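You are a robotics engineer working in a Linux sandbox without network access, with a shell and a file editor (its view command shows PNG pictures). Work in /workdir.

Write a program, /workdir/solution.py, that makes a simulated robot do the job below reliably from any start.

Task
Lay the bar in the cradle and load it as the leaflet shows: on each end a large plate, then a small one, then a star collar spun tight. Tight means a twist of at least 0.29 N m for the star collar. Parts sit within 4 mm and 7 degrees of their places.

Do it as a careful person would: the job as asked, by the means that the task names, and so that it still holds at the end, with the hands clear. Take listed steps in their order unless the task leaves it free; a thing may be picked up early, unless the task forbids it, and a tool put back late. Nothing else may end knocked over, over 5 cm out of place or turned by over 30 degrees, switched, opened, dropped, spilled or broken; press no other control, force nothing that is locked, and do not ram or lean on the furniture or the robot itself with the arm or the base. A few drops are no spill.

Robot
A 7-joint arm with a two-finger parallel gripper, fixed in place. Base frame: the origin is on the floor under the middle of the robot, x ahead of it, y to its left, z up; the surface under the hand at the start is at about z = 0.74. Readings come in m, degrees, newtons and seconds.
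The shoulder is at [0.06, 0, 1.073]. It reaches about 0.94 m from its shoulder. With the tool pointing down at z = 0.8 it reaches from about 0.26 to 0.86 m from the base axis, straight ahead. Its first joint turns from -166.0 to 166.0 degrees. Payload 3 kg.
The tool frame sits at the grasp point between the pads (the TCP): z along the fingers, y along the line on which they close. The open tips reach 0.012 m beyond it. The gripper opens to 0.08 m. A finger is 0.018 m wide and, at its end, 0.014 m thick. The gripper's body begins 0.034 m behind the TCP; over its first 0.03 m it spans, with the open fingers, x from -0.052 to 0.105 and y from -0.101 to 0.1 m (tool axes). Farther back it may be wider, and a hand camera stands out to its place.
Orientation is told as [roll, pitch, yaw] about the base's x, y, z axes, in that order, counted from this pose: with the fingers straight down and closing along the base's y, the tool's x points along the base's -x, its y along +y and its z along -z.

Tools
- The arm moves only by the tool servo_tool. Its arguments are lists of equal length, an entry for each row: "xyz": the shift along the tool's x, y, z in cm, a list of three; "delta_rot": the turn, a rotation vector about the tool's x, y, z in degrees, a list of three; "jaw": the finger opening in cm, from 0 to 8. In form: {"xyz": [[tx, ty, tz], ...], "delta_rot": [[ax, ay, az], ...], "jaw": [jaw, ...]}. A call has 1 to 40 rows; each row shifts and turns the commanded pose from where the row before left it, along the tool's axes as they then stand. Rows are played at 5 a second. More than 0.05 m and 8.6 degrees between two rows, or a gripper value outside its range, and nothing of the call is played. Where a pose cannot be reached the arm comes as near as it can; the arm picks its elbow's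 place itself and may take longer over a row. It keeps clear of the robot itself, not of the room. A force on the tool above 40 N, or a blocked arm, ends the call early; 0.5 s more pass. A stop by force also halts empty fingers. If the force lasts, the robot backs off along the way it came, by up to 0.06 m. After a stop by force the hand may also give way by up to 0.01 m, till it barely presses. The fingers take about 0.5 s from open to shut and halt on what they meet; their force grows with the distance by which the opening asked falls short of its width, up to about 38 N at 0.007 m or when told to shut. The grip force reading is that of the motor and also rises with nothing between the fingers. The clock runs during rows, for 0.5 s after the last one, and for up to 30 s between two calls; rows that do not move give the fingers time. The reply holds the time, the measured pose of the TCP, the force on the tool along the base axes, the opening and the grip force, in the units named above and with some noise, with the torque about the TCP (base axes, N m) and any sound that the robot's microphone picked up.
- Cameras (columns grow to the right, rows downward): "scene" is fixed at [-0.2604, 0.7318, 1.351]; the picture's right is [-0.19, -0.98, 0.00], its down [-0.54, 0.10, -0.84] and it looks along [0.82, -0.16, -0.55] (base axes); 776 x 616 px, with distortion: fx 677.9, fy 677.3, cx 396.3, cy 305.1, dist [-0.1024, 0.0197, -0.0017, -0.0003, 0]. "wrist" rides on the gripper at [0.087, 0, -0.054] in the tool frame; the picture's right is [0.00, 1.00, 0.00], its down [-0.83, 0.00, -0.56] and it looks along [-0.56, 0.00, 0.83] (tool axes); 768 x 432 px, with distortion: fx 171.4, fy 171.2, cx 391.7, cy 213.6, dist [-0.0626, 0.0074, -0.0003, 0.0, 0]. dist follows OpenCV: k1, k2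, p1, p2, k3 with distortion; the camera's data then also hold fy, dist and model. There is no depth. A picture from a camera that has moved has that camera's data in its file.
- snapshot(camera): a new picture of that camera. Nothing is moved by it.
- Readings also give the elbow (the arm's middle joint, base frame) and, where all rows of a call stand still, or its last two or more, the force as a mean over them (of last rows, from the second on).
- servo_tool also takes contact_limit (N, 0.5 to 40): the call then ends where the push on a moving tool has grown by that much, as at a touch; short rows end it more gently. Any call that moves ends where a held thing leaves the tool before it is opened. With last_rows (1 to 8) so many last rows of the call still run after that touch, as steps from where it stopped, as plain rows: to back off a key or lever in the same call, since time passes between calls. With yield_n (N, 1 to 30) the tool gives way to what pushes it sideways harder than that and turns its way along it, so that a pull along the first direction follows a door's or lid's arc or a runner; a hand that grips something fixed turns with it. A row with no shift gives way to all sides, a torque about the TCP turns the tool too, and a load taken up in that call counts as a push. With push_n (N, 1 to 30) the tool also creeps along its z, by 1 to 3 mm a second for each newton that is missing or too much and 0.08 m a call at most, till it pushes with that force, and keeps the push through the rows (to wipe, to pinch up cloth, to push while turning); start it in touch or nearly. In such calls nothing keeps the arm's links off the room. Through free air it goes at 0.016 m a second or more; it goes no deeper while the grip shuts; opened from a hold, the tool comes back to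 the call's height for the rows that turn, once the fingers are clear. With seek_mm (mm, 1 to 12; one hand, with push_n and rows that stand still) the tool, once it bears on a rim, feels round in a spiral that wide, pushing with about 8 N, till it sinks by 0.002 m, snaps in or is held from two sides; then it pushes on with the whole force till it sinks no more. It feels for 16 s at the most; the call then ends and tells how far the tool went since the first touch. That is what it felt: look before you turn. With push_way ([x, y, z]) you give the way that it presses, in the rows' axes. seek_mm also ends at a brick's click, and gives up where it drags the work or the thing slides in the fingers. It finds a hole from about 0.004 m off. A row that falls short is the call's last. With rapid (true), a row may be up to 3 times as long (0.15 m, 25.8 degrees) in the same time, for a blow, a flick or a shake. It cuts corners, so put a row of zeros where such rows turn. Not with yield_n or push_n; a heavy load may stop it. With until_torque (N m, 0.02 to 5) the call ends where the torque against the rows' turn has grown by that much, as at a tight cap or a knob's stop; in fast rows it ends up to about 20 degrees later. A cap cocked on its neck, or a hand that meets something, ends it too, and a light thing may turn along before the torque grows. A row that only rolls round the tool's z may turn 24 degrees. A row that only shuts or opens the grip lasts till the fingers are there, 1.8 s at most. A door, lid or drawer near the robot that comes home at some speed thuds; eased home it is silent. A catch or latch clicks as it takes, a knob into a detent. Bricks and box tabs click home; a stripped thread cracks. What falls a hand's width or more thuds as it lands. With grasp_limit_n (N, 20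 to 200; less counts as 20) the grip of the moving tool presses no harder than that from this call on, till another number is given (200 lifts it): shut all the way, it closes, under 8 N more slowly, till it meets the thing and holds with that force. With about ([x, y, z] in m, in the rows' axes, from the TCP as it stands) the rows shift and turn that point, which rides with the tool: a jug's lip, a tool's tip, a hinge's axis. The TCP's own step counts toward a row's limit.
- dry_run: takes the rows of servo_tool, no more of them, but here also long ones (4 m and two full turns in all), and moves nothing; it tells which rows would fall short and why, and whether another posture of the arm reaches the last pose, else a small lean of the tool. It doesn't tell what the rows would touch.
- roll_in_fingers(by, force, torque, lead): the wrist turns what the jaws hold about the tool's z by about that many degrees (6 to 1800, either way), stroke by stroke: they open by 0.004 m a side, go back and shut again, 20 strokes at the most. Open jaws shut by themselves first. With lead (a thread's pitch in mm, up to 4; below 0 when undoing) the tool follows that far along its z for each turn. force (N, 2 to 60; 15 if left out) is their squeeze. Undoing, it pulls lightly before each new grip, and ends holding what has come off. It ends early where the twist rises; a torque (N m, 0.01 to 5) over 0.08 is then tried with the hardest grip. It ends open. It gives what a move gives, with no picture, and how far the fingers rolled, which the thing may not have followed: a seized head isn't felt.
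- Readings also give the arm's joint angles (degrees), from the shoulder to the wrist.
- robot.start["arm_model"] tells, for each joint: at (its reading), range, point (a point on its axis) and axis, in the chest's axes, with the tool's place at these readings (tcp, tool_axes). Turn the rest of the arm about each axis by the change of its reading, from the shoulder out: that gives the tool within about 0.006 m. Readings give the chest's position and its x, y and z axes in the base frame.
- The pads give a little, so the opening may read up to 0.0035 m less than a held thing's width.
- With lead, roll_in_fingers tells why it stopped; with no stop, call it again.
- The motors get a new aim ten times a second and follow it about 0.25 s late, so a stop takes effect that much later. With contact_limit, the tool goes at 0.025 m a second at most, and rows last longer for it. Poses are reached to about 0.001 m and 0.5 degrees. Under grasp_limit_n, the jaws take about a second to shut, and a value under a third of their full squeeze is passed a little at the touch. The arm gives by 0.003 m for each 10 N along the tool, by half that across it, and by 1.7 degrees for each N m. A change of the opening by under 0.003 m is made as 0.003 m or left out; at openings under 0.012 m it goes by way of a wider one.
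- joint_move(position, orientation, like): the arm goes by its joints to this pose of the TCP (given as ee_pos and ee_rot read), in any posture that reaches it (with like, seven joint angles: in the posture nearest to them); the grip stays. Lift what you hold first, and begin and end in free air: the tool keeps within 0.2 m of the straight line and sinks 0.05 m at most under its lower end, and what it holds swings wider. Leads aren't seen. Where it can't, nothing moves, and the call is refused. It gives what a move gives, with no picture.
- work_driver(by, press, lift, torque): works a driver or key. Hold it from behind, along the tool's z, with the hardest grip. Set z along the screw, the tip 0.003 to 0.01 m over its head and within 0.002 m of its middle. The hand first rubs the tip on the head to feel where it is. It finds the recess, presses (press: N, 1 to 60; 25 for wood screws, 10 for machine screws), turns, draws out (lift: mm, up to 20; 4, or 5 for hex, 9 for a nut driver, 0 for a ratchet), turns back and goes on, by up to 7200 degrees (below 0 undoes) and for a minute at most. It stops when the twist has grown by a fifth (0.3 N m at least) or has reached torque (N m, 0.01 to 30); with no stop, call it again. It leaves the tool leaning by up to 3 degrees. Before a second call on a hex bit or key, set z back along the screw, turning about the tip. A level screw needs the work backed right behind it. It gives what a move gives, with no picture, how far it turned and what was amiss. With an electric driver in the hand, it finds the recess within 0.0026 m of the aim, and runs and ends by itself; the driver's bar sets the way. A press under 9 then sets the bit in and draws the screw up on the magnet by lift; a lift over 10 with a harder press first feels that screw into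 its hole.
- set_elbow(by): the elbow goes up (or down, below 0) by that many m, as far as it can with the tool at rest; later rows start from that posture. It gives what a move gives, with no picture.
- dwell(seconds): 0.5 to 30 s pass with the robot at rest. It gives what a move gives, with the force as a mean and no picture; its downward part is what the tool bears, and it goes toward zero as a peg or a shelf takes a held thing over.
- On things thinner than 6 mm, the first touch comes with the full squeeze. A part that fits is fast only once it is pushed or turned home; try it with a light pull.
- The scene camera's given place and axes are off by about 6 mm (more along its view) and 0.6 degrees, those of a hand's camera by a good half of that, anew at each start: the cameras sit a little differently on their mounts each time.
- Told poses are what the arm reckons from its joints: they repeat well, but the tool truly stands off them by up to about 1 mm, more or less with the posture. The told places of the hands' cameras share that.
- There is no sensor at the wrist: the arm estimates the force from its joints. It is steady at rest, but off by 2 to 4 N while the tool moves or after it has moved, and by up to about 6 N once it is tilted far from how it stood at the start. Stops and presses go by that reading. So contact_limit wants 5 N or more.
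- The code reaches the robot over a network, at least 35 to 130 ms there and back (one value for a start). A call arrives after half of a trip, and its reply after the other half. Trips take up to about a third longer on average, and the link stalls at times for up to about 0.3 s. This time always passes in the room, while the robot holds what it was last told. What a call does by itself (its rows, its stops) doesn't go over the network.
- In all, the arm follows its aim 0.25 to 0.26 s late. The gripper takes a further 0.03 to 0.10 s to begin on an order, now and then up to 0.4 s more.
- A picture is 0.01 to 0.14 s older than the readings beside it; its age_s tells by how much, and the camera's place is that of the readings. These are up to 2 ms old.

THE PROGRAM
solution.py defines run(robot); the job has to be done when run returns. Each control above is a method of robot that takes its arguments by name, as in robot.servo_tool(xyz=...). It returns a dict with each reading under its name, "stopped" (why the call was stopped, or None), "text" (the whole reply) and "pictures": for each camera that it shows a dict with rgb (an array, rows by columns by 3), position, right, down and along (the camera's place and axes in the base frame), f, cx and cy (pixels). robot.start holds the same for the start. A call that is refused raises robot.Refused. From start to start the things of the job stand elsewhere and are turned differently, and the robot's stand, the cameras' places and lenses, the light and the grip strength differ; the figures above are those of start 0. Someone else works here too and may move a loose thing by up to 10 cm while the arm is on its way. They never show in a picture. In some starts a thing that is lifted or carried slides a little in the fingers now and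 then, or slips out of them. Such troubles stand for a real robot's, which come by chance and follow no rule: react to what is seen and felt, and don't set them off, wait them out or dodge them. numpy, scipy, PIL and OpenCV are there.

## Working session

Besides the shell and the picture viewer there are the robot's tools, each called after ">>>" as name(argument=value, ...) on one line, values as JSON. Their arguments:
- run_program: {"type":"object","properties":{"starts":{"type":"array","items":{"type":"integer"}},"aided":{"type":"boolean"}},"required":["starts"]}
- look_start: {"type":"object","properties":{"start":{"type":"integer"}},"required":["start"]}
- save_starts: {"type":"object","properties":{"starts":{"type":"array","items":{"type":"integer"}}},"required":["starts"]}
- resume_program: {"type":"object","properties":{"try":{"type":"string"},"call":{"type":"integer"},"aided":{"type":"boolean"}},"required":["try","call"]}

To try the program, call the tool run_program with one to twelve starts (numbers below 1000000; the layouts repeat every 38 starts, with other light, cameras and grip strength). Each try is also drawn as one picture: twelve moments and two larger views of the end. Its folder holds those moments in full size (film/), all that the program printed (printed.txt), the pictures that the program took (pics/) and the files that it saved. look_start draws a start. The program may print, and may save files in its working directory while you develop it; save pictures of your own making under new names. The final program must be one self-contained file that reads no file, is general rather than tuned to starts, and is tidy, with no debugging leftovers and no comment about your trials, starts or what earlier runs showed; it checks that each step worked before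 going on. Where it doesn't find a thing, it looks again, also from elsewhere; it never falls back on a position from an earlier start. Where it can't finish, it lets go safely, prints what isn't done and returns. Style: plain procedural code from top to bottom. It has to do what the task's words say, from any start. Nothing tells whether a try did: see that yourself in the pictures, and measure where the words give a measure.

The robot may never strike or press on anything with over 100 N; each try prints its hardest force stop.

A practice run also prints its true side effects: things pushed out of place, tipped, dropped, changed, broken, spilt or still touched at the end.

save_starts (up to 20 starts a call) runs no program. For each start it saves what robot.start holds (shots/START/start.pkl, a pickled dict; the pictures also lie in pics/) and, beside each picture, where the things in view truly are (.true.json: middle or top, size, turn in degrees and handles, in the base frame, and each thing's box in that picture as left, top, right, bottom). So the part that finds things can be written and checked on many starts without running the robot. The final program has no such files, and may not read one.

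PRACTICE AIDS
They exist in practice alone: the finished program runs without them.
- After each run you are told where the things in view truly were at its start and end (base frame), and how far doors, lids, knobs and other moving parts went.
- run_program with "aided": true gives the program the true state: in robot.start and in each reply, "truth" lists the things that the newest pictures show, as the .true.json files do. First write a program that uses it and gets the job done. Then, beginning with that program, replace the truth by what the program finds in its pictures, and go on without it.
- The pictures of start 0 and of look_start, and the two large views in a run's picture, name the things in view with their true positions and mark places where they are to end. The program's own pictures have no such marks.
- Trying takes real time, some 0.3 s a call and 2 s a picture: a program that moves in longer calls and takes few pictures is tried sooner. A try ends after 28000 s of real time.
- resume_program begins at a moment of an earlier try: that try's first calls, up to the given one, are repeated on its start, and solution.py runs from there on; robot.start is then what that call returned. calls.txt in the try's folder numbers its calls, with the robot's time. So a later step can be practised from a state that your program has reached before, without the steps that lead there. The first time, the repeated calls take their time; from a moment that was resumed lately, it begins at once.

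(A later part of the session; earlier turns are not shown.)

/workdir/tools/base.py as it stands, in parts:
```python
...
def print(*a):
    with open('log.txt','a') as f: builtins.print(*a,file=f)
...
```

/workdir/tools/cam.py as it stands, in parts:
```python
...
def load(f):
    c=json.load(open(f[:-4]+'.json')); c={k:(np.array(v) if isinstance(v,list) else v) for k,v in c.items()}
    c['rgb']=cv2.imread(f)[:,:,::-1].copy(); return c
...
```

```bash
cd /workdir && ls && cat src/a_head.py src/b_models.py src/c_vision.py
```

```text
exp.py
out
pics
runs
shots
solution.py
src
start0
tools
import cv2
import numpy as np
from scipy.ndimage import map_coordinates
from scipy.spatial.transform import Rotation

UP = np.array([0.0, 0.0, 1.0])
TOOL_DOWN = np.diag([-1.0, 1.0, -1.0])
SHOULDER = np.array([0.06, 0.0, 1.073])
TABLE = 0.74


def unit(v):
    return np.asarray(v, float) / np.linalg.norm(v)


def turn(axis, degrees):
    return Rotation.from_rotvec(unit(axis) * degrees, degrees=True).as_matrix()


def level(degrees):
    return np.array([np.cos(np.radians(degrees)), np.sin(np.radians(degrees)), 0.0])


def heading(v):
    return np.degrees(np.arctan2(v[1], v[0]))


def at_height(p, z):
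    return np.array([p[0], p[1], z])


def box(x0, x1, y0, y1, z0, z1):
    return np.array([[x, y, z] for x in (x0, x1) for y in (y0, y1) for z in (z0, z1)])


def lathe(*profile, centre=(0.0, 0.0), sides=48):
    a = np.arange(sides) * 2 * np.pi / sides
    return np.array([[x, centre[0] + r * np.cos(t), centre[1] + r * np.sin(t)] for x, r in profile for t in a])
PRONG = ((0.0147, 0.07), (0.024, 0.07), (0.024, 0.096), (0.019, 0.096), (0.0147, 0.089))
CRADLE = [("green", box(-0.065, 0.065, -0.08, 0.08, 0, 0.0102))]
CRADLE += [("green", box(s * 0.042, s * 0.0537, -0.024, 0.024, 0.01, 0.07)) for s in (-1, 1)]
CRADLE += [("green", np.array([[s * x, t * y, z] for x in (0.042, 0.0537) for y, z in PRONG]))
           for s in (-1, 1) for t in (-1, 1)]
BAR = [("black", lathe((-0.056, 0.014), (0.056, 0.014)))]
for _s in (-1, 1):
    BAR += [("chrome", lathe((_s * 0.056, 0.022), (_s * 0.062, 0.022))),
            ("chrome", lathe((_s * 0.062, 0.0125), (_s * 0.108, 0.0125)))]
LARGE = [("teal", lathe((-0.0065, 0.0445), (-0.005, 0.046), (0.005, 0.046), (0.0065, 0.0445)))]
SMALL = [("orange", lathe((-0.006, 0.035), (-0.0045, 0.0365), (0.0045, 0.0365), (0.006, 0.035)))]
def ramp(x, zero, one):
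    return np.clip((x - zero) / (one - zero), 0, 1)


def make_view(picture, shift=np.zeros(3)):
    rgb = picture["rgb"].astype(np.float32) + 4
    grey = rgb.mean(2)
    low, high = np.percentile(grey, [55, 90])
    rgb /= np.median(rgb[(grey >= low) & (grey <= high)], 0)
    log = np.log(cv2.GaussianBlur(rgb, (0, 0), 0.9))
    red, blue, light = log[..., 0] - log[..., 1], log[..., 2] - log[..., 1], log[..., 1]
    neutral = ramp(blue, -0.13, -0.07) * ramp(red, 0.11, 0.06)
    maps = {
        "teal": ramp(red, -0.2, -0.32),
        "orange": ramp(red, 0.26, 0.36),
        "green": ramp(red, -0.05, -0.1) * ramp(red, -0.32, -0.22) * ramp(light, -0.1, -0.25),
        "black": ramp(light, -0.55, -0.8) * ramp(red, -0.12, -0.07) * neutral,
        "wood": ramp(blue, -0.07, -0.13) * ramp(red, 0.36, 0.26) * ramp(light, -0.25, -0.45),
    }
    axes = np.array([picture["right"], picture["down"], picture["along"]])
    return {"eye": np.array(picture["position"]) + shift, "axes": axes, "picture": picture, "maps": maps,
            "rgb": cv2.GaussianBlur(rgb, (0, 0), 0.6), "last_row": 325 if picture["f"] < 400 else grey.shape[0]}


def project(view, points):
    lens = view["picture"]
    q = (points - view["eye"]) @ view["axes"].T
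    depth = np.maximum(q[..., 2], 1e-3)
    x, y = q[..., 0] / depth, q[..., 1] / depth
    k1, k2, p1, p2, k3 = lens["dist"]
    r2 = x * x + y * y
    gain = 1 + r2 * (k1 + r2 * (k2 + r2 * k3))
    return np.stack([lens["f"] * (x * gain + 2 * p1 * x * y + p2 * (r2 + 2 * x * x)) + lens["cx"],
                     lens["fy"] * (y * gain + p1 * (r2 + 2 * y * y) + 2 * p2 * x * y) + lens["cy"]], -1)


def in_view(view, pixels):
    return (pixels > 1).all(-1) & (pixels < [view["rgb"].shape[1] - 2, view["last_row"] - 2]).all(-1)


def sample(image, pixels):
    return map_coordinates(image, [pixels[..., 1], pixels[..., 0]], order=1, mode="nearest")


def outline(view, solids, p, R):
    """Points on the visible rim of a model: their place in the model, pixel normals and materials."""
    hulls = []
    for material, corners in solids:
        q = (p + corners @ R.T - view["eye"]) @ view["axes"].T
        if q[:, 2].min() > 0.01:
            flat = view["picture"]["f"] * q[:, :2] / q[:, 2:]
            ring = cv2.convexHull(flat.astype(np.float32), returnPoints=False).ravel()
            ring = np.append(ring, ring[0])
            hulls.append((material, corners[ring], flat[ring], np.linalg.norm(q.mean(0))))
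    found = []
    for material, corners, flat, _ in hulls:
        if material is None:
            continue
        run = np.append(0, np.cumsum(np.linalg.norm(np.diff(flat, axis=0), axis=1)))
        marks = np.linspace(0, run[-1], int(np.clip(run[-1] / 2.5, 12, 150)), endpoint=False) + 0.3
        local, ahead = (np.stack([np.interp(m, run, c) for c in corners.T], 1) for m in (marks, marks + 0.05))
        q = (p + local @ R.T - view["eye"]) @ view["axes"].T
        spots = view["picture"]["f"] * q[:, :2] / q[:, 2:]
        pixels = project(view, p + local @ R.T)
        keep = in_view(view, pixels) & (p[2] + local @ R[2] > TABLE + 0.004)
        for other, _, rim, distance in hulls:
            if rim is not flat and "mark" not in (material, other):
                side = np.diff(rim, axis=0)
                inward = np.stack([-side[:, 1], side[:, 0]], 1) / (np.linalg.norm(side, axis=1)[:, None] + 1e-9)
                covered = (spots @ inward.T - (rim[:-1] * inward).sum(1)).min(1) > -1.0
                keep &= ~(covered & ((other in (material, None)) | (distance < np.linalg.norm(q, axis=1))))
        tangent = project(view, p + ahead @ R.T) - pixels
        normal = np.stack([tangent[:, 1], -tangent[:, 0]], 1) / (np.linalg.norm(tangent, axis=1)[:, None] + 1e-12)
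        found.append((material, local[keep], normal[keep]))
    return found


def edge_offsets(view, material, pixels, normals, span):
    """How far along each normal the material's edge lies, and how clear that edge is."""
    steps = np.arange(-span - 3, span + 3.01, 0.5)
    line = pixels[:, None] + steps[None, :, None] * normals[:, None]
    colour = np.stack([sample(view["rgb"][..., k], line) for k in range(3)], -1)
    member = sample(view["maps"][material], line) if material in view["maps"] else np.ones(line.shape[:2])
    slope = np.linalg.norm(colour[:, 7:-5] - colour[:, 5:-7], axis=-1)
    inside, outside = np.maximum(member[:, :-12], member[:, 2:-10]), member[:, 12:]
    gate = inside * (1 - 0.8 * outside) if material in view["maps"] else inside
    peak = np.zeros_like(slope, bool)
    peak[:, 1:-1] = (slope[:, 1:-1] >= slope[:, :-2]) & (slope[:, 1:-1] > slope[:, 2:])
    clear = peak * gate * ramp(slope, 0.015, 0.08)
    best = (clear * (0.2 + slope) * np.exp(-0.7 * (steps[6:-6] / span) ** 2)).argmax(1).clip(1, slope.shape[1] - 2)
    a, b, c = (slope[np.arange(len(best)), best + k] for k in (-1, 0, 1))
    fine = np.clip(0.25 * (a - c) / np.minimum(a - 2 * b + c, -1e-6), -0.25, 0.25)
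    return steps[6:-6][best] + fine, clear[np.arange(len(best)), best]


def fit(views, solids, p, R, freedom, spans=(6, 6, 4, 3, 2, 2)):
    """Move a model onto the edges in the views; also gives the share of its rim that was seen there.

    freedom is the doubt in the first guess along (mm) and about (degrees) the model's own axes."""
    scale = np.array(freedom, float) * np.repeat([0.001, np.pi / 180], 3)
    state, share = np.zeros(6), 0.0
    for span in spans:
        slopes, errors, weights = [np.zeros((0, 6))], [[]], [[]]
        for view in views:
            for material, local, normals in outline(view, solids, p, R):
                points = p + local @ R.T
                pixels = project(view, points)
                offset, clear = edge_offsets(view, material, pixels, normals, span)
                moves = list(R.T) + [np.cross(axis, points - p) for axis in R.T]
                slopes.append(np.stack([((project(view, points + 1e-5 * m) - pixels) * normals).sum(1) / 1e-5
                                        for m in moves], 1) * scale)
                errors.append(offset)
                weights.append(clear)
        slopes, errors, weights = (np.concatenate(x) for x in (slopes, errors, weights))
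        if len(errors) < 10:
            return p, R, 0.0
        step = np.zeros(6)
        for spread in np.geomspace(span, 0.25 * span, 6):
            w = weights / (1 + ((errors - slopes @ step) / spread) ** 2) ** 2
            step = np.linalg.solve(slopes.T @ (slopes * w[:, None]) + 4 * np.eye(6), slopes.T @ (w * errors) - 4 * state)
        state += step
        p, R = p + R @ (step * scale)[:3], R @ Rotation.from_rotvec((step * scale)[3:]).as_matrix()
        share = np.mean((weights > 0.25) & (abs(errors - slopes @ step) < 1.0))
    return p, R, share
```

```bash
cd /workdir && cat tools/base.py tools/vis.py tools/data.py && cat runs/021_start37/solution.py | sed -n '/^def run/,$p' | head -250
```

```text
import numpy as np, cv2, pickle, time
from scipy.spatial.transform import Rotation as Rot
np.set_printoptions(precision=4, suppress=True, linewidth=200)
R0 = np.diag([-1., 1., -1.])
UP = np.array([0., 0., 1.])
S = {}
import builtins
def print(*a):
    with open('log.txt','a') as f: builtins.print(*a,file=f)
def unit(v): v=np.asarray(v,float); return v/np.linalg.norm(v)
def rot(axis,deg): return Rot.from_rotvec(unit(axis)*np.radians(deg)).as_matrix()
def hdir(deg): return np.array([np.cos(np.radians(deg)),np.sin(np.radians(deg)),0.])
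def pose(r=None):
    r=r or S['r']
    return np.array(r['ee_pos']), Rot.from_euler('xyz',r['ee_rot'],degrees=True).as_matrix()@R0
def rpy(R): return Rot.from_matrix(R@R0).as_euler('xyz',degrees=True)
def down(yaw): return rot(UP,yaw)@R0
def note(r,tag=''):
    if 'ee_pos' in r: S['r']=r
    if 'truth' in r: S['truth']=r['truth']
    print(tag,'t',r.get('t'),'p',r.get('ee_pos'),'rot',r.get('ee_rot'),'F',r.get('mean force',r.get('force')),'T',r.get('wrist_torque'),'w',r.get('width'),'g',r.get('grip_force'),'STOP' if r['stopped'] else '',(r['stopped'] or '')[:90])
    extra=[l for l in r['text'].split('\n') if not l.startswith(('t:','ee_','force:','wrist_t','width','grip_f','joint','elbow','chest','pictures','stopped in','stops so','mean f'))]
    if extra: print('      >>',' | '.join(extra)[:600])
    return r
def rows_to(poses,p,R,step=0.03,ang=7.):
    xyz=[];dr=[];p0,R0_=p,R
    for p1,R1 in poses:
        rv=Rot.from_matrix(R0_.T@R1).as_rotvec()
        n=max(1,int(np.ceil(max(np.linalg.norm(p1-p0)/step,np.degrees(np.linalg.norm(rv))/ang))))
        for i in range(1,n+1):
            pi=p0+(p1-p0)*i/n; Ri=R0_@Rot.from_rotvec(rv*i/n).as_matrix()
            d=np.round(100*R.T@(pi-p),2); a=np.round(Rot.from_matrix(R.T@Ri).as_rotvec(degrees=True),2)
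            xyz.append(d.tolist()); dr.append(a.tolist())
            p=p+R@d/100; R=R@Rot.from_rotvec(a,degrees=True).as_matrix()
        p0,R0_=p1,R1
    return xyz,dr,(p,R)
def path(poses,jaw=None,step=0.03,ang=7.,hold=0,tag='',**kw):
    if jaw is not None: S['jaw']=jaw
    p,R=S['cmd']
    xyz,dr,S['cmd']=rows_to(poses,p,R,step,ang)
    xyz+=[[0,0,0]]*hold; dr+=[[0,0,0]]*hold
    for i in range(0,len(xyz),40):
        r=note(S['robot'].servo_tool(xyz=xyz[i:i+40],delta_rot=dr[i:i+40],jaw=[S['jaw']*100]*len(xyz[i:i+40]),**kw),tag)
        if r['stopped'] or 'out of reach' in r['text']: S['cmd']=pose(); break
    return r
def go(p,R=None,**kw):
    if R is None: R=S['cmd'][1]
    return path([(np.asarray(p,float),R)],**kw)
def jaw(w,n=3,tag='jaw',**kw):
    S['jaw']=w
    return note(S['robot'].servo_tool(xyz=[[0,0,0]]*n,delta_rot=[[0,0,0]]*n,jaw=[w*100]*n,**kw),tag)
def snap(cam='wrist'):
    r=S['robot'].snapshot(camera=cam)
    if 'truth' in r: S['truth']=r['truth']
    return r
def things(name):
    t=S['truth']; t=t['things'] if isinstance(t,dict) else t
    return [x for x in t if name in x['name']]
def show(name=''):
    for t in things(name): print('   TRUTH',t['name'],t['centre'],t.get('yaw'),t.get('tilt'),{k:v for k,v in t.items() if k not in('name','centre','yaw','tilt','size','box','foot_top_z')})
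def init(robot,jaw=None):
    S['robot']=robot; S['r']=robot.start; S['cmd']=pose(); S['jaw']=0.08 if jaw is None else jaw
    if 'truth' in robot.start: S['truth']=robot.start['truth']
def azim(p): return np.degrees(np.arctan2(p[1],p[0]-0.06))
def near_yaw(y,p,period=180,mid=45):
    c=azim(p)+mid
    return c+(y-c+period/2)%period-period/2
def cur_yaw():
    p,R=S['cmd']; return near_yaw(rpy(R)[2],p,360)
def goy(p,y,**kw):
    p0,R=S['cmd']; y0=cur_yaw(); n=int(abs(y-y0)//60)+1
    p=np.asarray(p,float)
    return path([(p0+(p-p0)*(i+1)/n,down(y0+(y-y0)*(i+1)/n)) for i in range(n)],**kw)

def find(name,near):
    t=min(things(name),key=lambda t:np.linalg.norm(np.array(t['centre'])-near))
    return np.array(t['centre']),t
def rel(name,c,u):
    p,t=find(name,c+u*0.1); d=p-c; v=np.cross(UP,u)
    print('   REL',name,'ax %.1f lat %.1f up %.1f'%(d@u*1e3,d@v*1e3,d[2]*1e3),t['yaw'],t['tilt'],t['foot_top_z'])
import sys; sys.path.insert(0,'tools')
from data import *
for f in ('a_head','b_models','c_vision'): exec(open(f'src/{f}.py').read())
def tool_of(c):
    A=np.array([c['right'],c['down'],c['along']]); M=np.array([[0,1,0],[-0.82692,0,-0.56232],[-0.56232,0,0.82692]])
    R=A.T@M; return c['position']-R@np.array([0.0866,0,-0.0533]),R
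def draw(view,solids,p,R,im=None,sc=4,col=(0,0,255)):
    if im is None: im=cv2.resize(view['picture']['rgb'][:,:,::-1],None,fx=sc,fy=sc,interpolation=cv2.INTER_CUBIC)
    allp=[]
    for m,l,n in outline(view,solids,p,R):
        for u in project(view,p+l@R.T):
            cv2.circle(im,tuple(np.round((u+.5)*sc-.5).astype(int)),1,col,-1); allp.append((u+.5)*sc)
    return im,np.array(allp)
def crop(im,pts,size=600,pad=40):
    lo=np.maximum(pts.min(0)-pad,0).astype(int); hi=(pts.max(0)+pad).astype(int)
    c=im[lo[1]:hi[1],lo[0]:hi[0]]; s=size/max(c.shape[:2]); c=cv2.resize(c,None,fx=s,fy=s,interpolation=cv2.INTER_AREA if s<1 else cv2.INTER_LINEAR)
    o=np.zeros((size,size,3),np.uint8); o[:min(size,c.shape[0]),:min(size,c.shape[1])]=c[:size,:size]; return o
def sheet(ims,cols,f='out/m.png'):
    ims=list(ims)
    while len(ims)%cols: ims.append(ims[0]*0)
    cv2.imwrite(f,np.vstack([np.hstack(ims[r:r+cols]) for r in range(0,len(ims),cols)]))
def pads(pics):
    g=np.max([ (lambda x:x/np.median(x))(c['rgb'].astype(np.float32).mean(2)) for c in pics],0)[240:325,260:530]
    return g
from scipy.optimize import least_squares
def pad_px(pics):
    g=cv2.GaussianBlur(pads(pics),(0,0),0.6); out=[]
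    for x0 in (0,135):
        h=g[:,x0:x0+135]; n,lab,st,ce=cv2.connectedComponentsWithStats(cv2.morphologyEx((h<0.62).astype(np.uint8),cv2.MORPH_OPEN,np.ones((5,5))))
        k=1+st[1:,4].argmax(); m=cv2.dilate((lab==k).astype(np.uint8),np.ones((5,5)))
        ring=(cv2.dilate(m,np.ones((5,5)))-m)>0
        dark=np.median(h[lab==k]); 
        bg=cv2.dilate(h,np.ones((5,5)))
        w=m*ramp((h-dark)/(np.maximum(bg,0.7)-dark),0.7,0.3)
        Y,X=np.mgrid[:h.shape[0],:h.shape[1]]; out.append([(w*X).sum()/w.sum()+x0+260,(w*Y).sum()/w.sum()+240])
    return np.array(out)
def mounted(c,m,base=None):
    v=dict(base) if base else make_view(c); p,R=tool_of(c)
    v['eye']=c['position']+R@m[:3]; v['axes']=np.array([c['right'],c['down'],c['along']])@(R@Rotation.from_rotvec(m[3:]).as_matrix()@R.T).T
    return v
def pad_mount(pics,PAD):
    px=pad_px(pics); c=pics[0]; p,R=tool_of(c); base={'picture':c}
    f=lambda m:(project(mounted(c,np.r_[m,0,0,0],base),p+np.array([PAD*[1,-1,1],PAD])@R.T)-px).ravel()
    r=least_squares(f,np.zeros(3),x_scale=1e-3); return np.r_[r.x,0,0,0],r.fun,px
def true_pose(t):
    p=np.array(t['centre'],float); n=t['name']
    if 'cradle' in n: return CRADLE,at_height(p,0.74),turn(UP,t['yaw'])
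    if 'bar' in n: return BAR,p,turn(UP,t['yaw']+90)
    if 'large' in n: return LARGE,p,turn(UP,t['yaw']+90)
    if 'small' in n: return SMALL,p,turn(UP,t['yaw']+90)
def geofit(build,g,items,freedom,names,spans=(4,3,3,2,2,2),sig=3.0):
    """items: [view,p,R]; build(g)->solids with fixed topology"""
    g=np.array(g,float); g0=g.copy()
    for span in spans:
        H=np.eye(len(g))/sig**2; B=(g0-g)/sig**2; mads=[]
        so=build(g*1e-3); dso=[build((g+e)*1e-3) for e in np.eye(len(g))*0.01]
        for it in items:
            v,p,R=it; p,R,sh=fit([v],so,p,R,freedom,spans=(span,span)); it[1:]=p,R
            A=[];b=[];w=[];J=[]
            vis=[k for k,(m,c) in enumerate(so) if m and ((p+c@R.T-v['eye'])@v['axes'][2]).min()>0.01]
            for k,(mat,l,n) in zip(vis,outline(v,so,p,R)):
                if not len(l): continue
                C=so[k][1]
                # barycentric on nearest corner pair
                d=np.linalg.norm(l[:,None]-C[None],axis=2); i=d.argmin(1)
                seg=C[None]-C[i][:,None]; L2=(seg**2).sum(2)+1e-12; t=np.clip((seg*(l-C[i])[:,None]).sum(2)/L2,0,1)
                err=np.linalg.norm(C[i][:,None]+t[...,None]*seg-l[:,None],axis=2)+1e-4*np.sqrt(L2); j=err.argmin(1); t=t[np.arange(len(l)),j][:,None]
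                P=p+l@R.T; u=project(v,P); o,cl=edge_offsets(v,mat,u,n,span)
                A.append(np.stack([((project(v,P+((1-t)*(ds[k][1]-C)[i]+t*(ds[k][1]-C)[j])@R.T)-u)*n).sum(1)/0.01 for ds in dso],1))
                mv=[a*1e-3 for a in R.T]+[np.cross(a,P-p)*np.pi/180 for a in R.T]
                J.append(np.stack([((project(v,P+1e-2*m)-u)*n).sum(1)/1e-2*f for m,f in zip(mv,freedom)],1)); b.append(o); w.append(cl)
            A,b,w,J=map(np.concatenate,(A,b,w,J)); mads.append(np.median(abs(b[w>.3]))); w=w/(1+(b/(0.5*span))**2)**2
            K=np.linalg.inv(J.T@(J*w[:,None])+4*np.eye(6)); AJ=A.T@(J*w[:,None])
            H+=A.T@(A*w[:,None])-AJ@K@AJ.T; B+=A.T@(w*b)-AJ@K@(J.T@(w*b))
        g+=np.linalg.solve(H,B)
    print(dict(zip(names.split(),g.round(2).tolist())),'mad',np.mean(mads).round(2)); return g
def calibrated(s,PAD=np.array([-0.0006,0.0455,0.0026])):
    V,T,sc,w0=dataset(s); m,fun,px=pad_mount([w0]+[c for t,c in V[:3]],PAD)
    return [(t,mounted(c,m)) for t,c in V],T,m
MC=np.array([[0,1,0],[-0.82692,0,-0.56232],[-0.56232,0,0.82692]])
def run30():
    d='runs/030_start37'; tags=pickle.load(open(d+'/tags.pkl','rb')); fs=sorted(glob.glob(d+'/pics/*wrist.png'))[-len(tags):]
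    P=[load(f) for f in fs]; m,_,_=pad_mount(P[:4],np.array([-0.0006,0.0455,0.0026]))
    return [(t[0],mounted(c,m),t[3]) for t,c in zip(tags,P)],m
import sys,glob,pickle; sys.path.insert(0,'tools')
from cam import *; from lay import things as things0
STARTS=[0,1,2,3,4,5,6,7,8,10,16,17]
def dataset(s):
    d=f'runs/026_start{s}'; tags=pickle.load(open(d+'/tags.pkl','rb'))
    fs=sorted(glob.glob(d+'/pics/*wrist.png'))[1:]
    T={}
    for t in things0(s): T[(t['name'],tuple(t['centre']))]=t
    for x in tags:
        for t in (x[2]['things'] if isinstance(x[2],dict) else x[2]): T[(t['name'],tuple(t['centre']))]=t
    return [(x[0],load(f)) for x,f in zip(tags,fs)], list(T.values()), load(d+'/pics/000_scene.png'), load(d+'/pics/000_wrist.png')
def run(robot):
    init(robot)
    b,t=find('bar',np.zeros(3)); y=near_yaw(t['yaw']+90,b,mid=90)
    goy(b+[0,0,0.15],y); snap('scene'); b,t=find('bar',b); y=near_yaw(t['yaw']+90,b,mid=90)
    goy(b+[0,0,0.08],y); goy(b+[0,0,0.001],y,hold=2); jaw(0,5); goy(b+[0,0,0.11],y,hold=2)
    c,t=find('cradle',b); c[2]=0.825; e=near_yaw(t['yaw'],c,mid=90)
    goy(c+[0,0,0.05],e); snap('scene');c,t=find('cradle',b); c[2]=0.825; e=near_yaw(t['yaw'],c,mid=90)
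    goy(c+[0,0,0.03],e); goy(c-[0,0,0.001],e,step=0.005,tag='bar down'); jaw(0.05,4); goy(c+[0,0,0.12],e); snap('scene')
    sides=[]
    for e1 in (e-180,e):
        u=hdir(e1); near=c+u*0.25
        pl,_=find('large',near); pk,_=find('collar',near); ps,_=find('small',near); d=pk-pl; a=np.degrees(np.arctan2(d[1],d[0]))
        sides.append((e1,a,pl,ps,pk))
    for e1,a,pl,ps,pk in sides:
        snap('scene'); plate('large',c,e1,a,pl,0.037,0.068,0.02)
    for e1,a,pl,ps,pk in sides:
        snap('scene'); ye=plate('small',c,e1,a,ps,0.028,0.099,0.0175)
        push_home(c,hdir(e1),ye,0.106,0.085,'small')
    for e1,a,pl,ps,pk in sides:
        snap('scene'); collar(c,e1,a,pk)
```

View /workdir/start0/pics/000_scene.png

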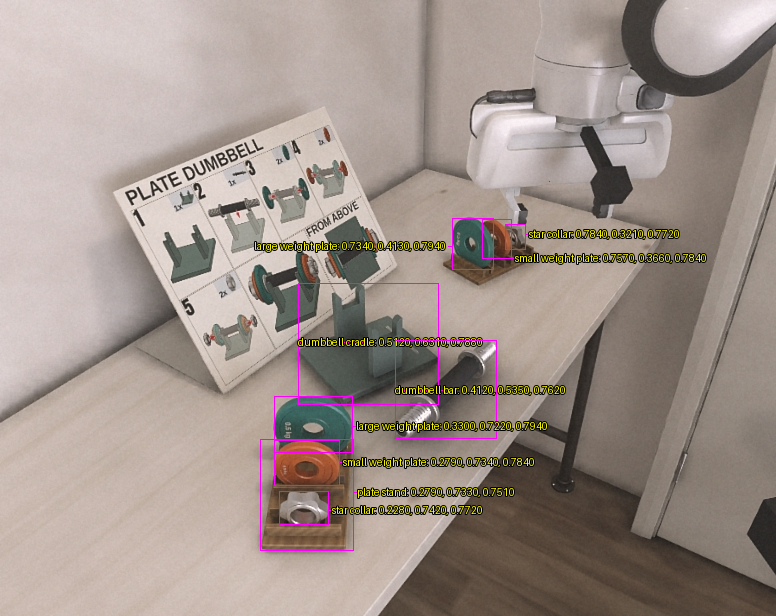

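```bash
cd /workdir && sed -n '/^def rel/,/^def run/p' runs/021_start37/solution.py; cat tools/lay.py; cat tools/cam.py; ls runs | tail -30; cat exp.py | head -80
```

```text
def rel(name,c,u):
    p,t=find(name,c+u*0.1); d=p-c; v=np.cross(UP,u)
    print('   REL',name,'ax %.1f lat %.1f up %.1f'%(d@u*1e3,d@v*1e3,d[2]*1e3),t['yaw'],t['tilt'],t['foot_top_z'])
def resync():
    r=path([S['cmd']],hold=2); S['cmd']=(pose()[0]*0.5+0.5*pose()[0],S['cmd'][1]); 
    note(S['robot'].joint_move(position=list(S['cmd'][0]),orientation=list(rpy(S['cmd'][1])),like=r['joint angles']),'jm')
def push_home(c,u,ye,frm,to,name):
    goy(c+u*(frm+0.025)+[0,0,0.08],ye,jaw=0.0); goy(c+u*(frm+0.025)+[0,0,0.029],ye)
    goy(c+u*(to+0.014)+[0,0,0.029],ye,step=0.004,tag='push'); snap(); rel(name,c,u); rel('bar',c,u)
    goy(pose()[0]+u*0.006,ye); goy(pose()[0]+[0,0,0.08],ye); snap(); rel(name,c,u)
def plate(name,c,e,a,near,h,stop,w):
    u=hdir(e)
    p,_=find(name,near); y=near_yaw(a-90,p); ye=near_yaw(e+90,c+u*0.1)
    goy(p*[1,1,0]+[0,0,0.93],y,jaw=0.036); snap(); p,_=find(name,p)
    goy(p*[1,1,0]+[0,0,0.88],y);goy(p+[0,0,h],y,hold=2)
    jaw(0,5); goy(p*[1,1,0]+[0,0,0.92],y,hold=3,tag='lift')
    q=c+u*0.125
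    goy(q+[0,0,0.09],ye); goy(q+[0,0,h],ye,hold=3); snap(); rel(name,c,u)
    d=find(name,q)[0]-q; d-=u*(d@u)
    goy(q+[0,0,h]-d,ye,hold=3); snap(); rel(name,c,u)
    goy(c+u*stop+[0,0,h]-d,ye,step=0.004,tag='insert'); snap(); rel(name,c,u); rel('bar',c,u)
    jaw(w,4); goy(pose()[0]+[0,0,0.07],ye); snap(); rel(name,c,u)
    return ye
def collar(c,e,a,pk):
    u=hdir(e)
    p=pk; y=near_yaw(a+180,p,360)
    goy(p*[1,1,0]+[0,0,0.93],y,jaw=0.075); snap(); p,_=find('collar',p); goy(p+[0,0,0.005],y,hold=2); snap()
    jaw(0,5); goy(p*[1,1,0]+[0,0,0.9],y,hold=3,tag='lift'); snap()
    q=c+u*0.128; ye=near_yaw(e+180,q,360)
    goy(q+[0,0,0.08],ye); goy(q+[0,0,0.005],ye,hold=3); snap(); rel('collar',c,u)
    d=find('collar',q)[0]-q; d-=u*(d@u)
    goy(q+[0,0,0.005]-d,ye,hold=3); snap(); rel('collar',c,u)
    goy(c+u*0.103+[0,0,0.005]-d,ye,step=0.002,tag='insert'); snap(); rel('collar',c,u); rel('bar',c,u)
    Rv=down(ye)
    def at(ax,th,tilt,off):
        Q=rot(-u,th); Rt=rot(np.cross(UP,u),tilt)@Rv
        return c+u*ax+Q@(UP*off), Q@Rt
    path([at(0.103,th,0,0.005) for th in (10,20,30)],step=0.003,ang=5,tag='first')
    snap(); rel('collar',c,u); rel('bar',c,u)
    jaw(0.07,3); snap(); rel('collar',c,u)
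    if find('collar',c+u*0.1)[0][2]<0.81: return
    for k in range(36):
        ax=max(0.1075-k*0.00033,0.098)
        path([at(ax,th,15,0.003) for th in (30,10,-10,-30)],jaw=0.066,ang=8)
        jaw(0,1)
        r=path([at(ax-0.002*(th+30)/360,th,15,0.003) for th in (-10,10,30)],ang=7,tag='stroke')
        r=jaw(0.066,1)
        if k%3==2 or k>28: snap(); rel('collar',c,u); rel('bar',c,u)
    path([at(ax,0,15,0.003)])
    goy(pose()[0]+u*0.03+[0,0,0.1],ye); snap()
def run(robot):
import json, numpy as np, cv2
def things(i):
    th={}
    for c in ('scene','wrist'):
        for t in json.load(open(f'shots/{i}/pics/000_{c}.true.json'))['things']:
            th[(t['name'],tuple(t['centre']))]=t
    return list(th.values())
def h(d): return np.array([np.cos(np.radians(d)),np.sin(np.radians(d))])
if __name__=='__main__':
  for i in range(38):
    T=things(i); g=lambda n:[t for t in T if n in t['name']]
    c=g('cradle')[0]; C=np.array(c['centre'][:2]); b=g('bar')[0]; B=np.array(b['centre'][:2]); ub=h(b['yaw']+90)
    s=np.clip((C-B)@ub,-.108,.108); db=np.linalg.norm(B+s*ub-C)
    o=f"{i:2d} r{np.hypot(C[0]-.06,C[1]):.2f} az{np.degrees(np.arctan2(C[1],C[0]-.06)):4.0f} cyaw{c['yaw']%180:4.0f} baryaw{(b['yaw']+90)%180:4.0f} dbar {db:.3f}"
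    for l in g('leaflet'):
        n=h(l['yaw']+90); n*=np.sign(n@C); L=np.array(l['centre'][:2]); o+=f" leaf yaw{l['yaw']%180:4.0f} gap {(L-C)@n-0.0965:.3f} along {(L-C)@h(l['yaw']):.2f}"
    for l in g('large'): o+=f" L{np.linalg.norm(np.array(l['centre'][:2])-C):.2f}"
    print(o)
import numpy as np, cv2, json
np.set_printoptions(precision=4, suppress=True, linewidth=200)
def load(f):
    c=json.load(open(f[:-4]+'.json')); c={k:(np.array(v) if isinstance(v,list) else v) for k,v in c.items()}
    c['rgb']=cv2.imread(f)[:,:,::-1].copy(); return c
def axes(c): return np.array([c['right'],c['down'],c['along']])
def proj(c,P):
    q=(np.asarray(P,float)-c['position'])@axes(c).T
    x=q[...,0]/q[...,2]; y=q[...,1]/q[...,2]; k1,k2,p1,p2,k3=c['dist']
    r2=x*x+y*y; g=1+r2*(k1+r2*(k2+r2*k3))
    return np.stack([c['f']*(x*g+2*p1*x*y+p2*(r2+2*x*x))+c['cx'],c['fy']*(y*g+p1*(r2+2*y*y)+2*p2*x*y)+c['cy']],-1)
def ortho(c,o,u,v,w,h,s=0.0002):
    X,Y=np.meshgrid(np.arange(-w,w,s),np.arange(h,-h,-s))
    uv=proj(c,o+X[...,None]*u+Y[...,None]*v).astype(np.float32)
    im=cv2.remap(c['rgb'][:,:,::-1],uv[...,0],uv[...,1],cv2.INTER_CUBIC)
    for k in range(-int(w*100),int(w*100)+1):
        x=int(round((k/100+w)/s)); cv2.line(im,(x,0),(x,12),(0,0,255),1); cv2.putText(im,str(k),(x-5,26),0,0.4,(0,0,255),1)
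        for j in range(-int(h*100),int(h*100)+1): cv2.circle(im,(x,int(round((h-j/100)/s))),1,(0,0,255) if k and j else (255,0,0),-1)
    return im
def hdir(deg): return np.array([np.cos(np.radians(deg)),np.sin(np.radians(deg)),0.])
UP=np.array([0,0,1.])
013_start1
014_start21
015_start21
015_start37
016_start37
017_start37
018_start37
019_start37
020_start37
021_start37
022_start37
023_start37
024_start37
025_start37
026_start0
026_start1
026_start10
026_start16
026_start17
026_start2
026_start3
026_start4
026_start5
026_start6
026_start7
026_start8
027_start37
028_start37
029_start37
030_start37
def run(robot):
    init(robot,0.08)
    p0=pose()[0]; goy(p0*[1,1,0]+[0,0,1.0],cur_yaw()); tags=[]
    def look(tag):
        path([S['cmd']],hold=2); r=snap(); tags.append((tag,S['r']['ee_pos'],S['r']['ee_rot'],r['truth']))
    c=np.array([0.417,0.559,0])
    for y in (135,90,45,0):
        goy(c+[-0.05,-0.05,1.0],y); look('cal')
    s=np.array([0.583,0.413,0]); 
    for y,off in ((33,0.05),(123,0.04),(-57,0.04)):
        goy(s+[0,0,0.95],y); goy(s+hdir(y)*off*(y!=-57)+[0,0,0.83 if y!=-57 else 0.9],y); look('stand'); goy(s+[0,0,0.95],y)
    for y in (45,135):
        goy(c+hdir(-45)*0.11+[0,0,0.93],y); goy(c+hdir(-45)*0.11+[0,0,0.885],y); look('bell');goy(c+hdir(-45)*0.11+[0,0,0.93],y)
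    pickle.dump(tags,open('tags.pkl','wb'))
```

```bash
cd /workdir && python -c "
import pickle,numpy as np
s=pickle.load(open('shots/0/start.pkl','rb'))
for k,v in s.items():
    if k not in ('pictures','text'): print(k,v)
print(s['pictures']['wrist'].keys())
"; cat tools/topview.py; ls out
```

```text
stopped None
t 0.0
ee_pos [0.3348, 0.4485, 1.0508]
ee_rot [0.0, 0.0, 0.0]
force [0.0, 0.0, 0.0]
wrist_torque [0.0, 0.0, 0.0]
width 0.0799
grip_force 0.0
joint angles [58.5, -2.4, 0.0, 124.6, 0.0, 57.9, 58.5]
elbow [0.0964, 0.059, 1.3922]
chest position [0.0001, -0.0001, 1.073]
chest axes [[1.0, 0.0, 0.0], [0.0, 1.0, 0.0], [0.0, 0.0, 1.0]]
arm_model {'at': [58.49, -2.42, 0.03, 124.56, 0.0, 57.91, 58.52], 'range': [[-164.0, 164.0], [-99.0, 99.0], [-164.0, 164.0], [6.0, 174.0], [-164.0, 164.0], [-33.0, 179.0], [-209.0, 119.0]], 'point': [[0.06, 0.0, 0.0], [0.06, 0.0, 0.0], [0.053, -0.0114, 0.3157], [0.0961, 0.0589, 0.3192], [0.2888, 0.3736, 0.1848], [0.2888, 0.3736, 0.1848], [0.3347, 0.4486, 0.0778]], 'axis': [[0.0, 0.0, 1.0], [-0.8526, 0.5226, 0.0], [-0.0221, -0.0361, 0.9991], [-0.8528, 0.5222, 0.0], [0.4422, 0.7222, -0.5319], [-0.8528, 0.5222, 0.0], [-0.0004, -0.0007, -1.0]], 'slides': [False, False, False, False, False, False, False], 'tcp': [0.3347, 0.4485, -0.0222], 'tool_axes': [[-1.0, 0.0001, 0.0004], [0.0001, 1.0, -0.0007], [-0.0004, -0.0007, -1.0]]}
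dict_keys(['position', 'right', 'down', 'along', 'f', 'cx', 'cy', 'fy', 'dist', 'model', 'age_s', 'rgb'])
import sys; sys.path.insert(0,'tools')
from cam import *; from lay import things
ims=[]
for i in map(int,sys.argv[1:]):
    c=load(f'shots/{i}/pics/000_scene.png'); s=0.0035
    X,Y=np.meshgrid(np.arange(-0.1,1.1,s),np.arange(1.1,-0.35,-s))
    P=np.stack([X,Y,X*0+0.74],-1); uv=proj(c,P).astype(np.float32)
    q=(P-c['position'])@axes(c).T; bad=(q[...,2]<0.1)|(np.hypot(q[...,0],q[...,1])>q[...,2]*0.9); uv[bad]=-10
    im=cv2.remap(c['rgb'][:,:,::-1],uv[...,0],uv[...,1],cv2.INTER_LINEAR)
    px=lambda p:(int((p[0]+0.1)/s),int((1.1-p[1])/s))
    for r in (0.6,0.8): cv2.circle(im,px((0.06,0)),int(r/s),(0,0,255),1)
    for t in things(i): cv2.circle(im,px(t['centre']),2,(255,0,0),-1)
    cv2.putText(im,str(i),(5,20),0,0.7,(0,255,255),2); ims.append(im)
while len(ims)%5: ims.append(ims[0]*0)
cv2.imwrite('out/top.png',np.vstack([np.hstack(ims[r:r+5]) for r in range(0,len(ims),5)]))
a.png
m.png
m0.png
m1.png
m2.png
m3.png
mounts.pkl
top.png
```

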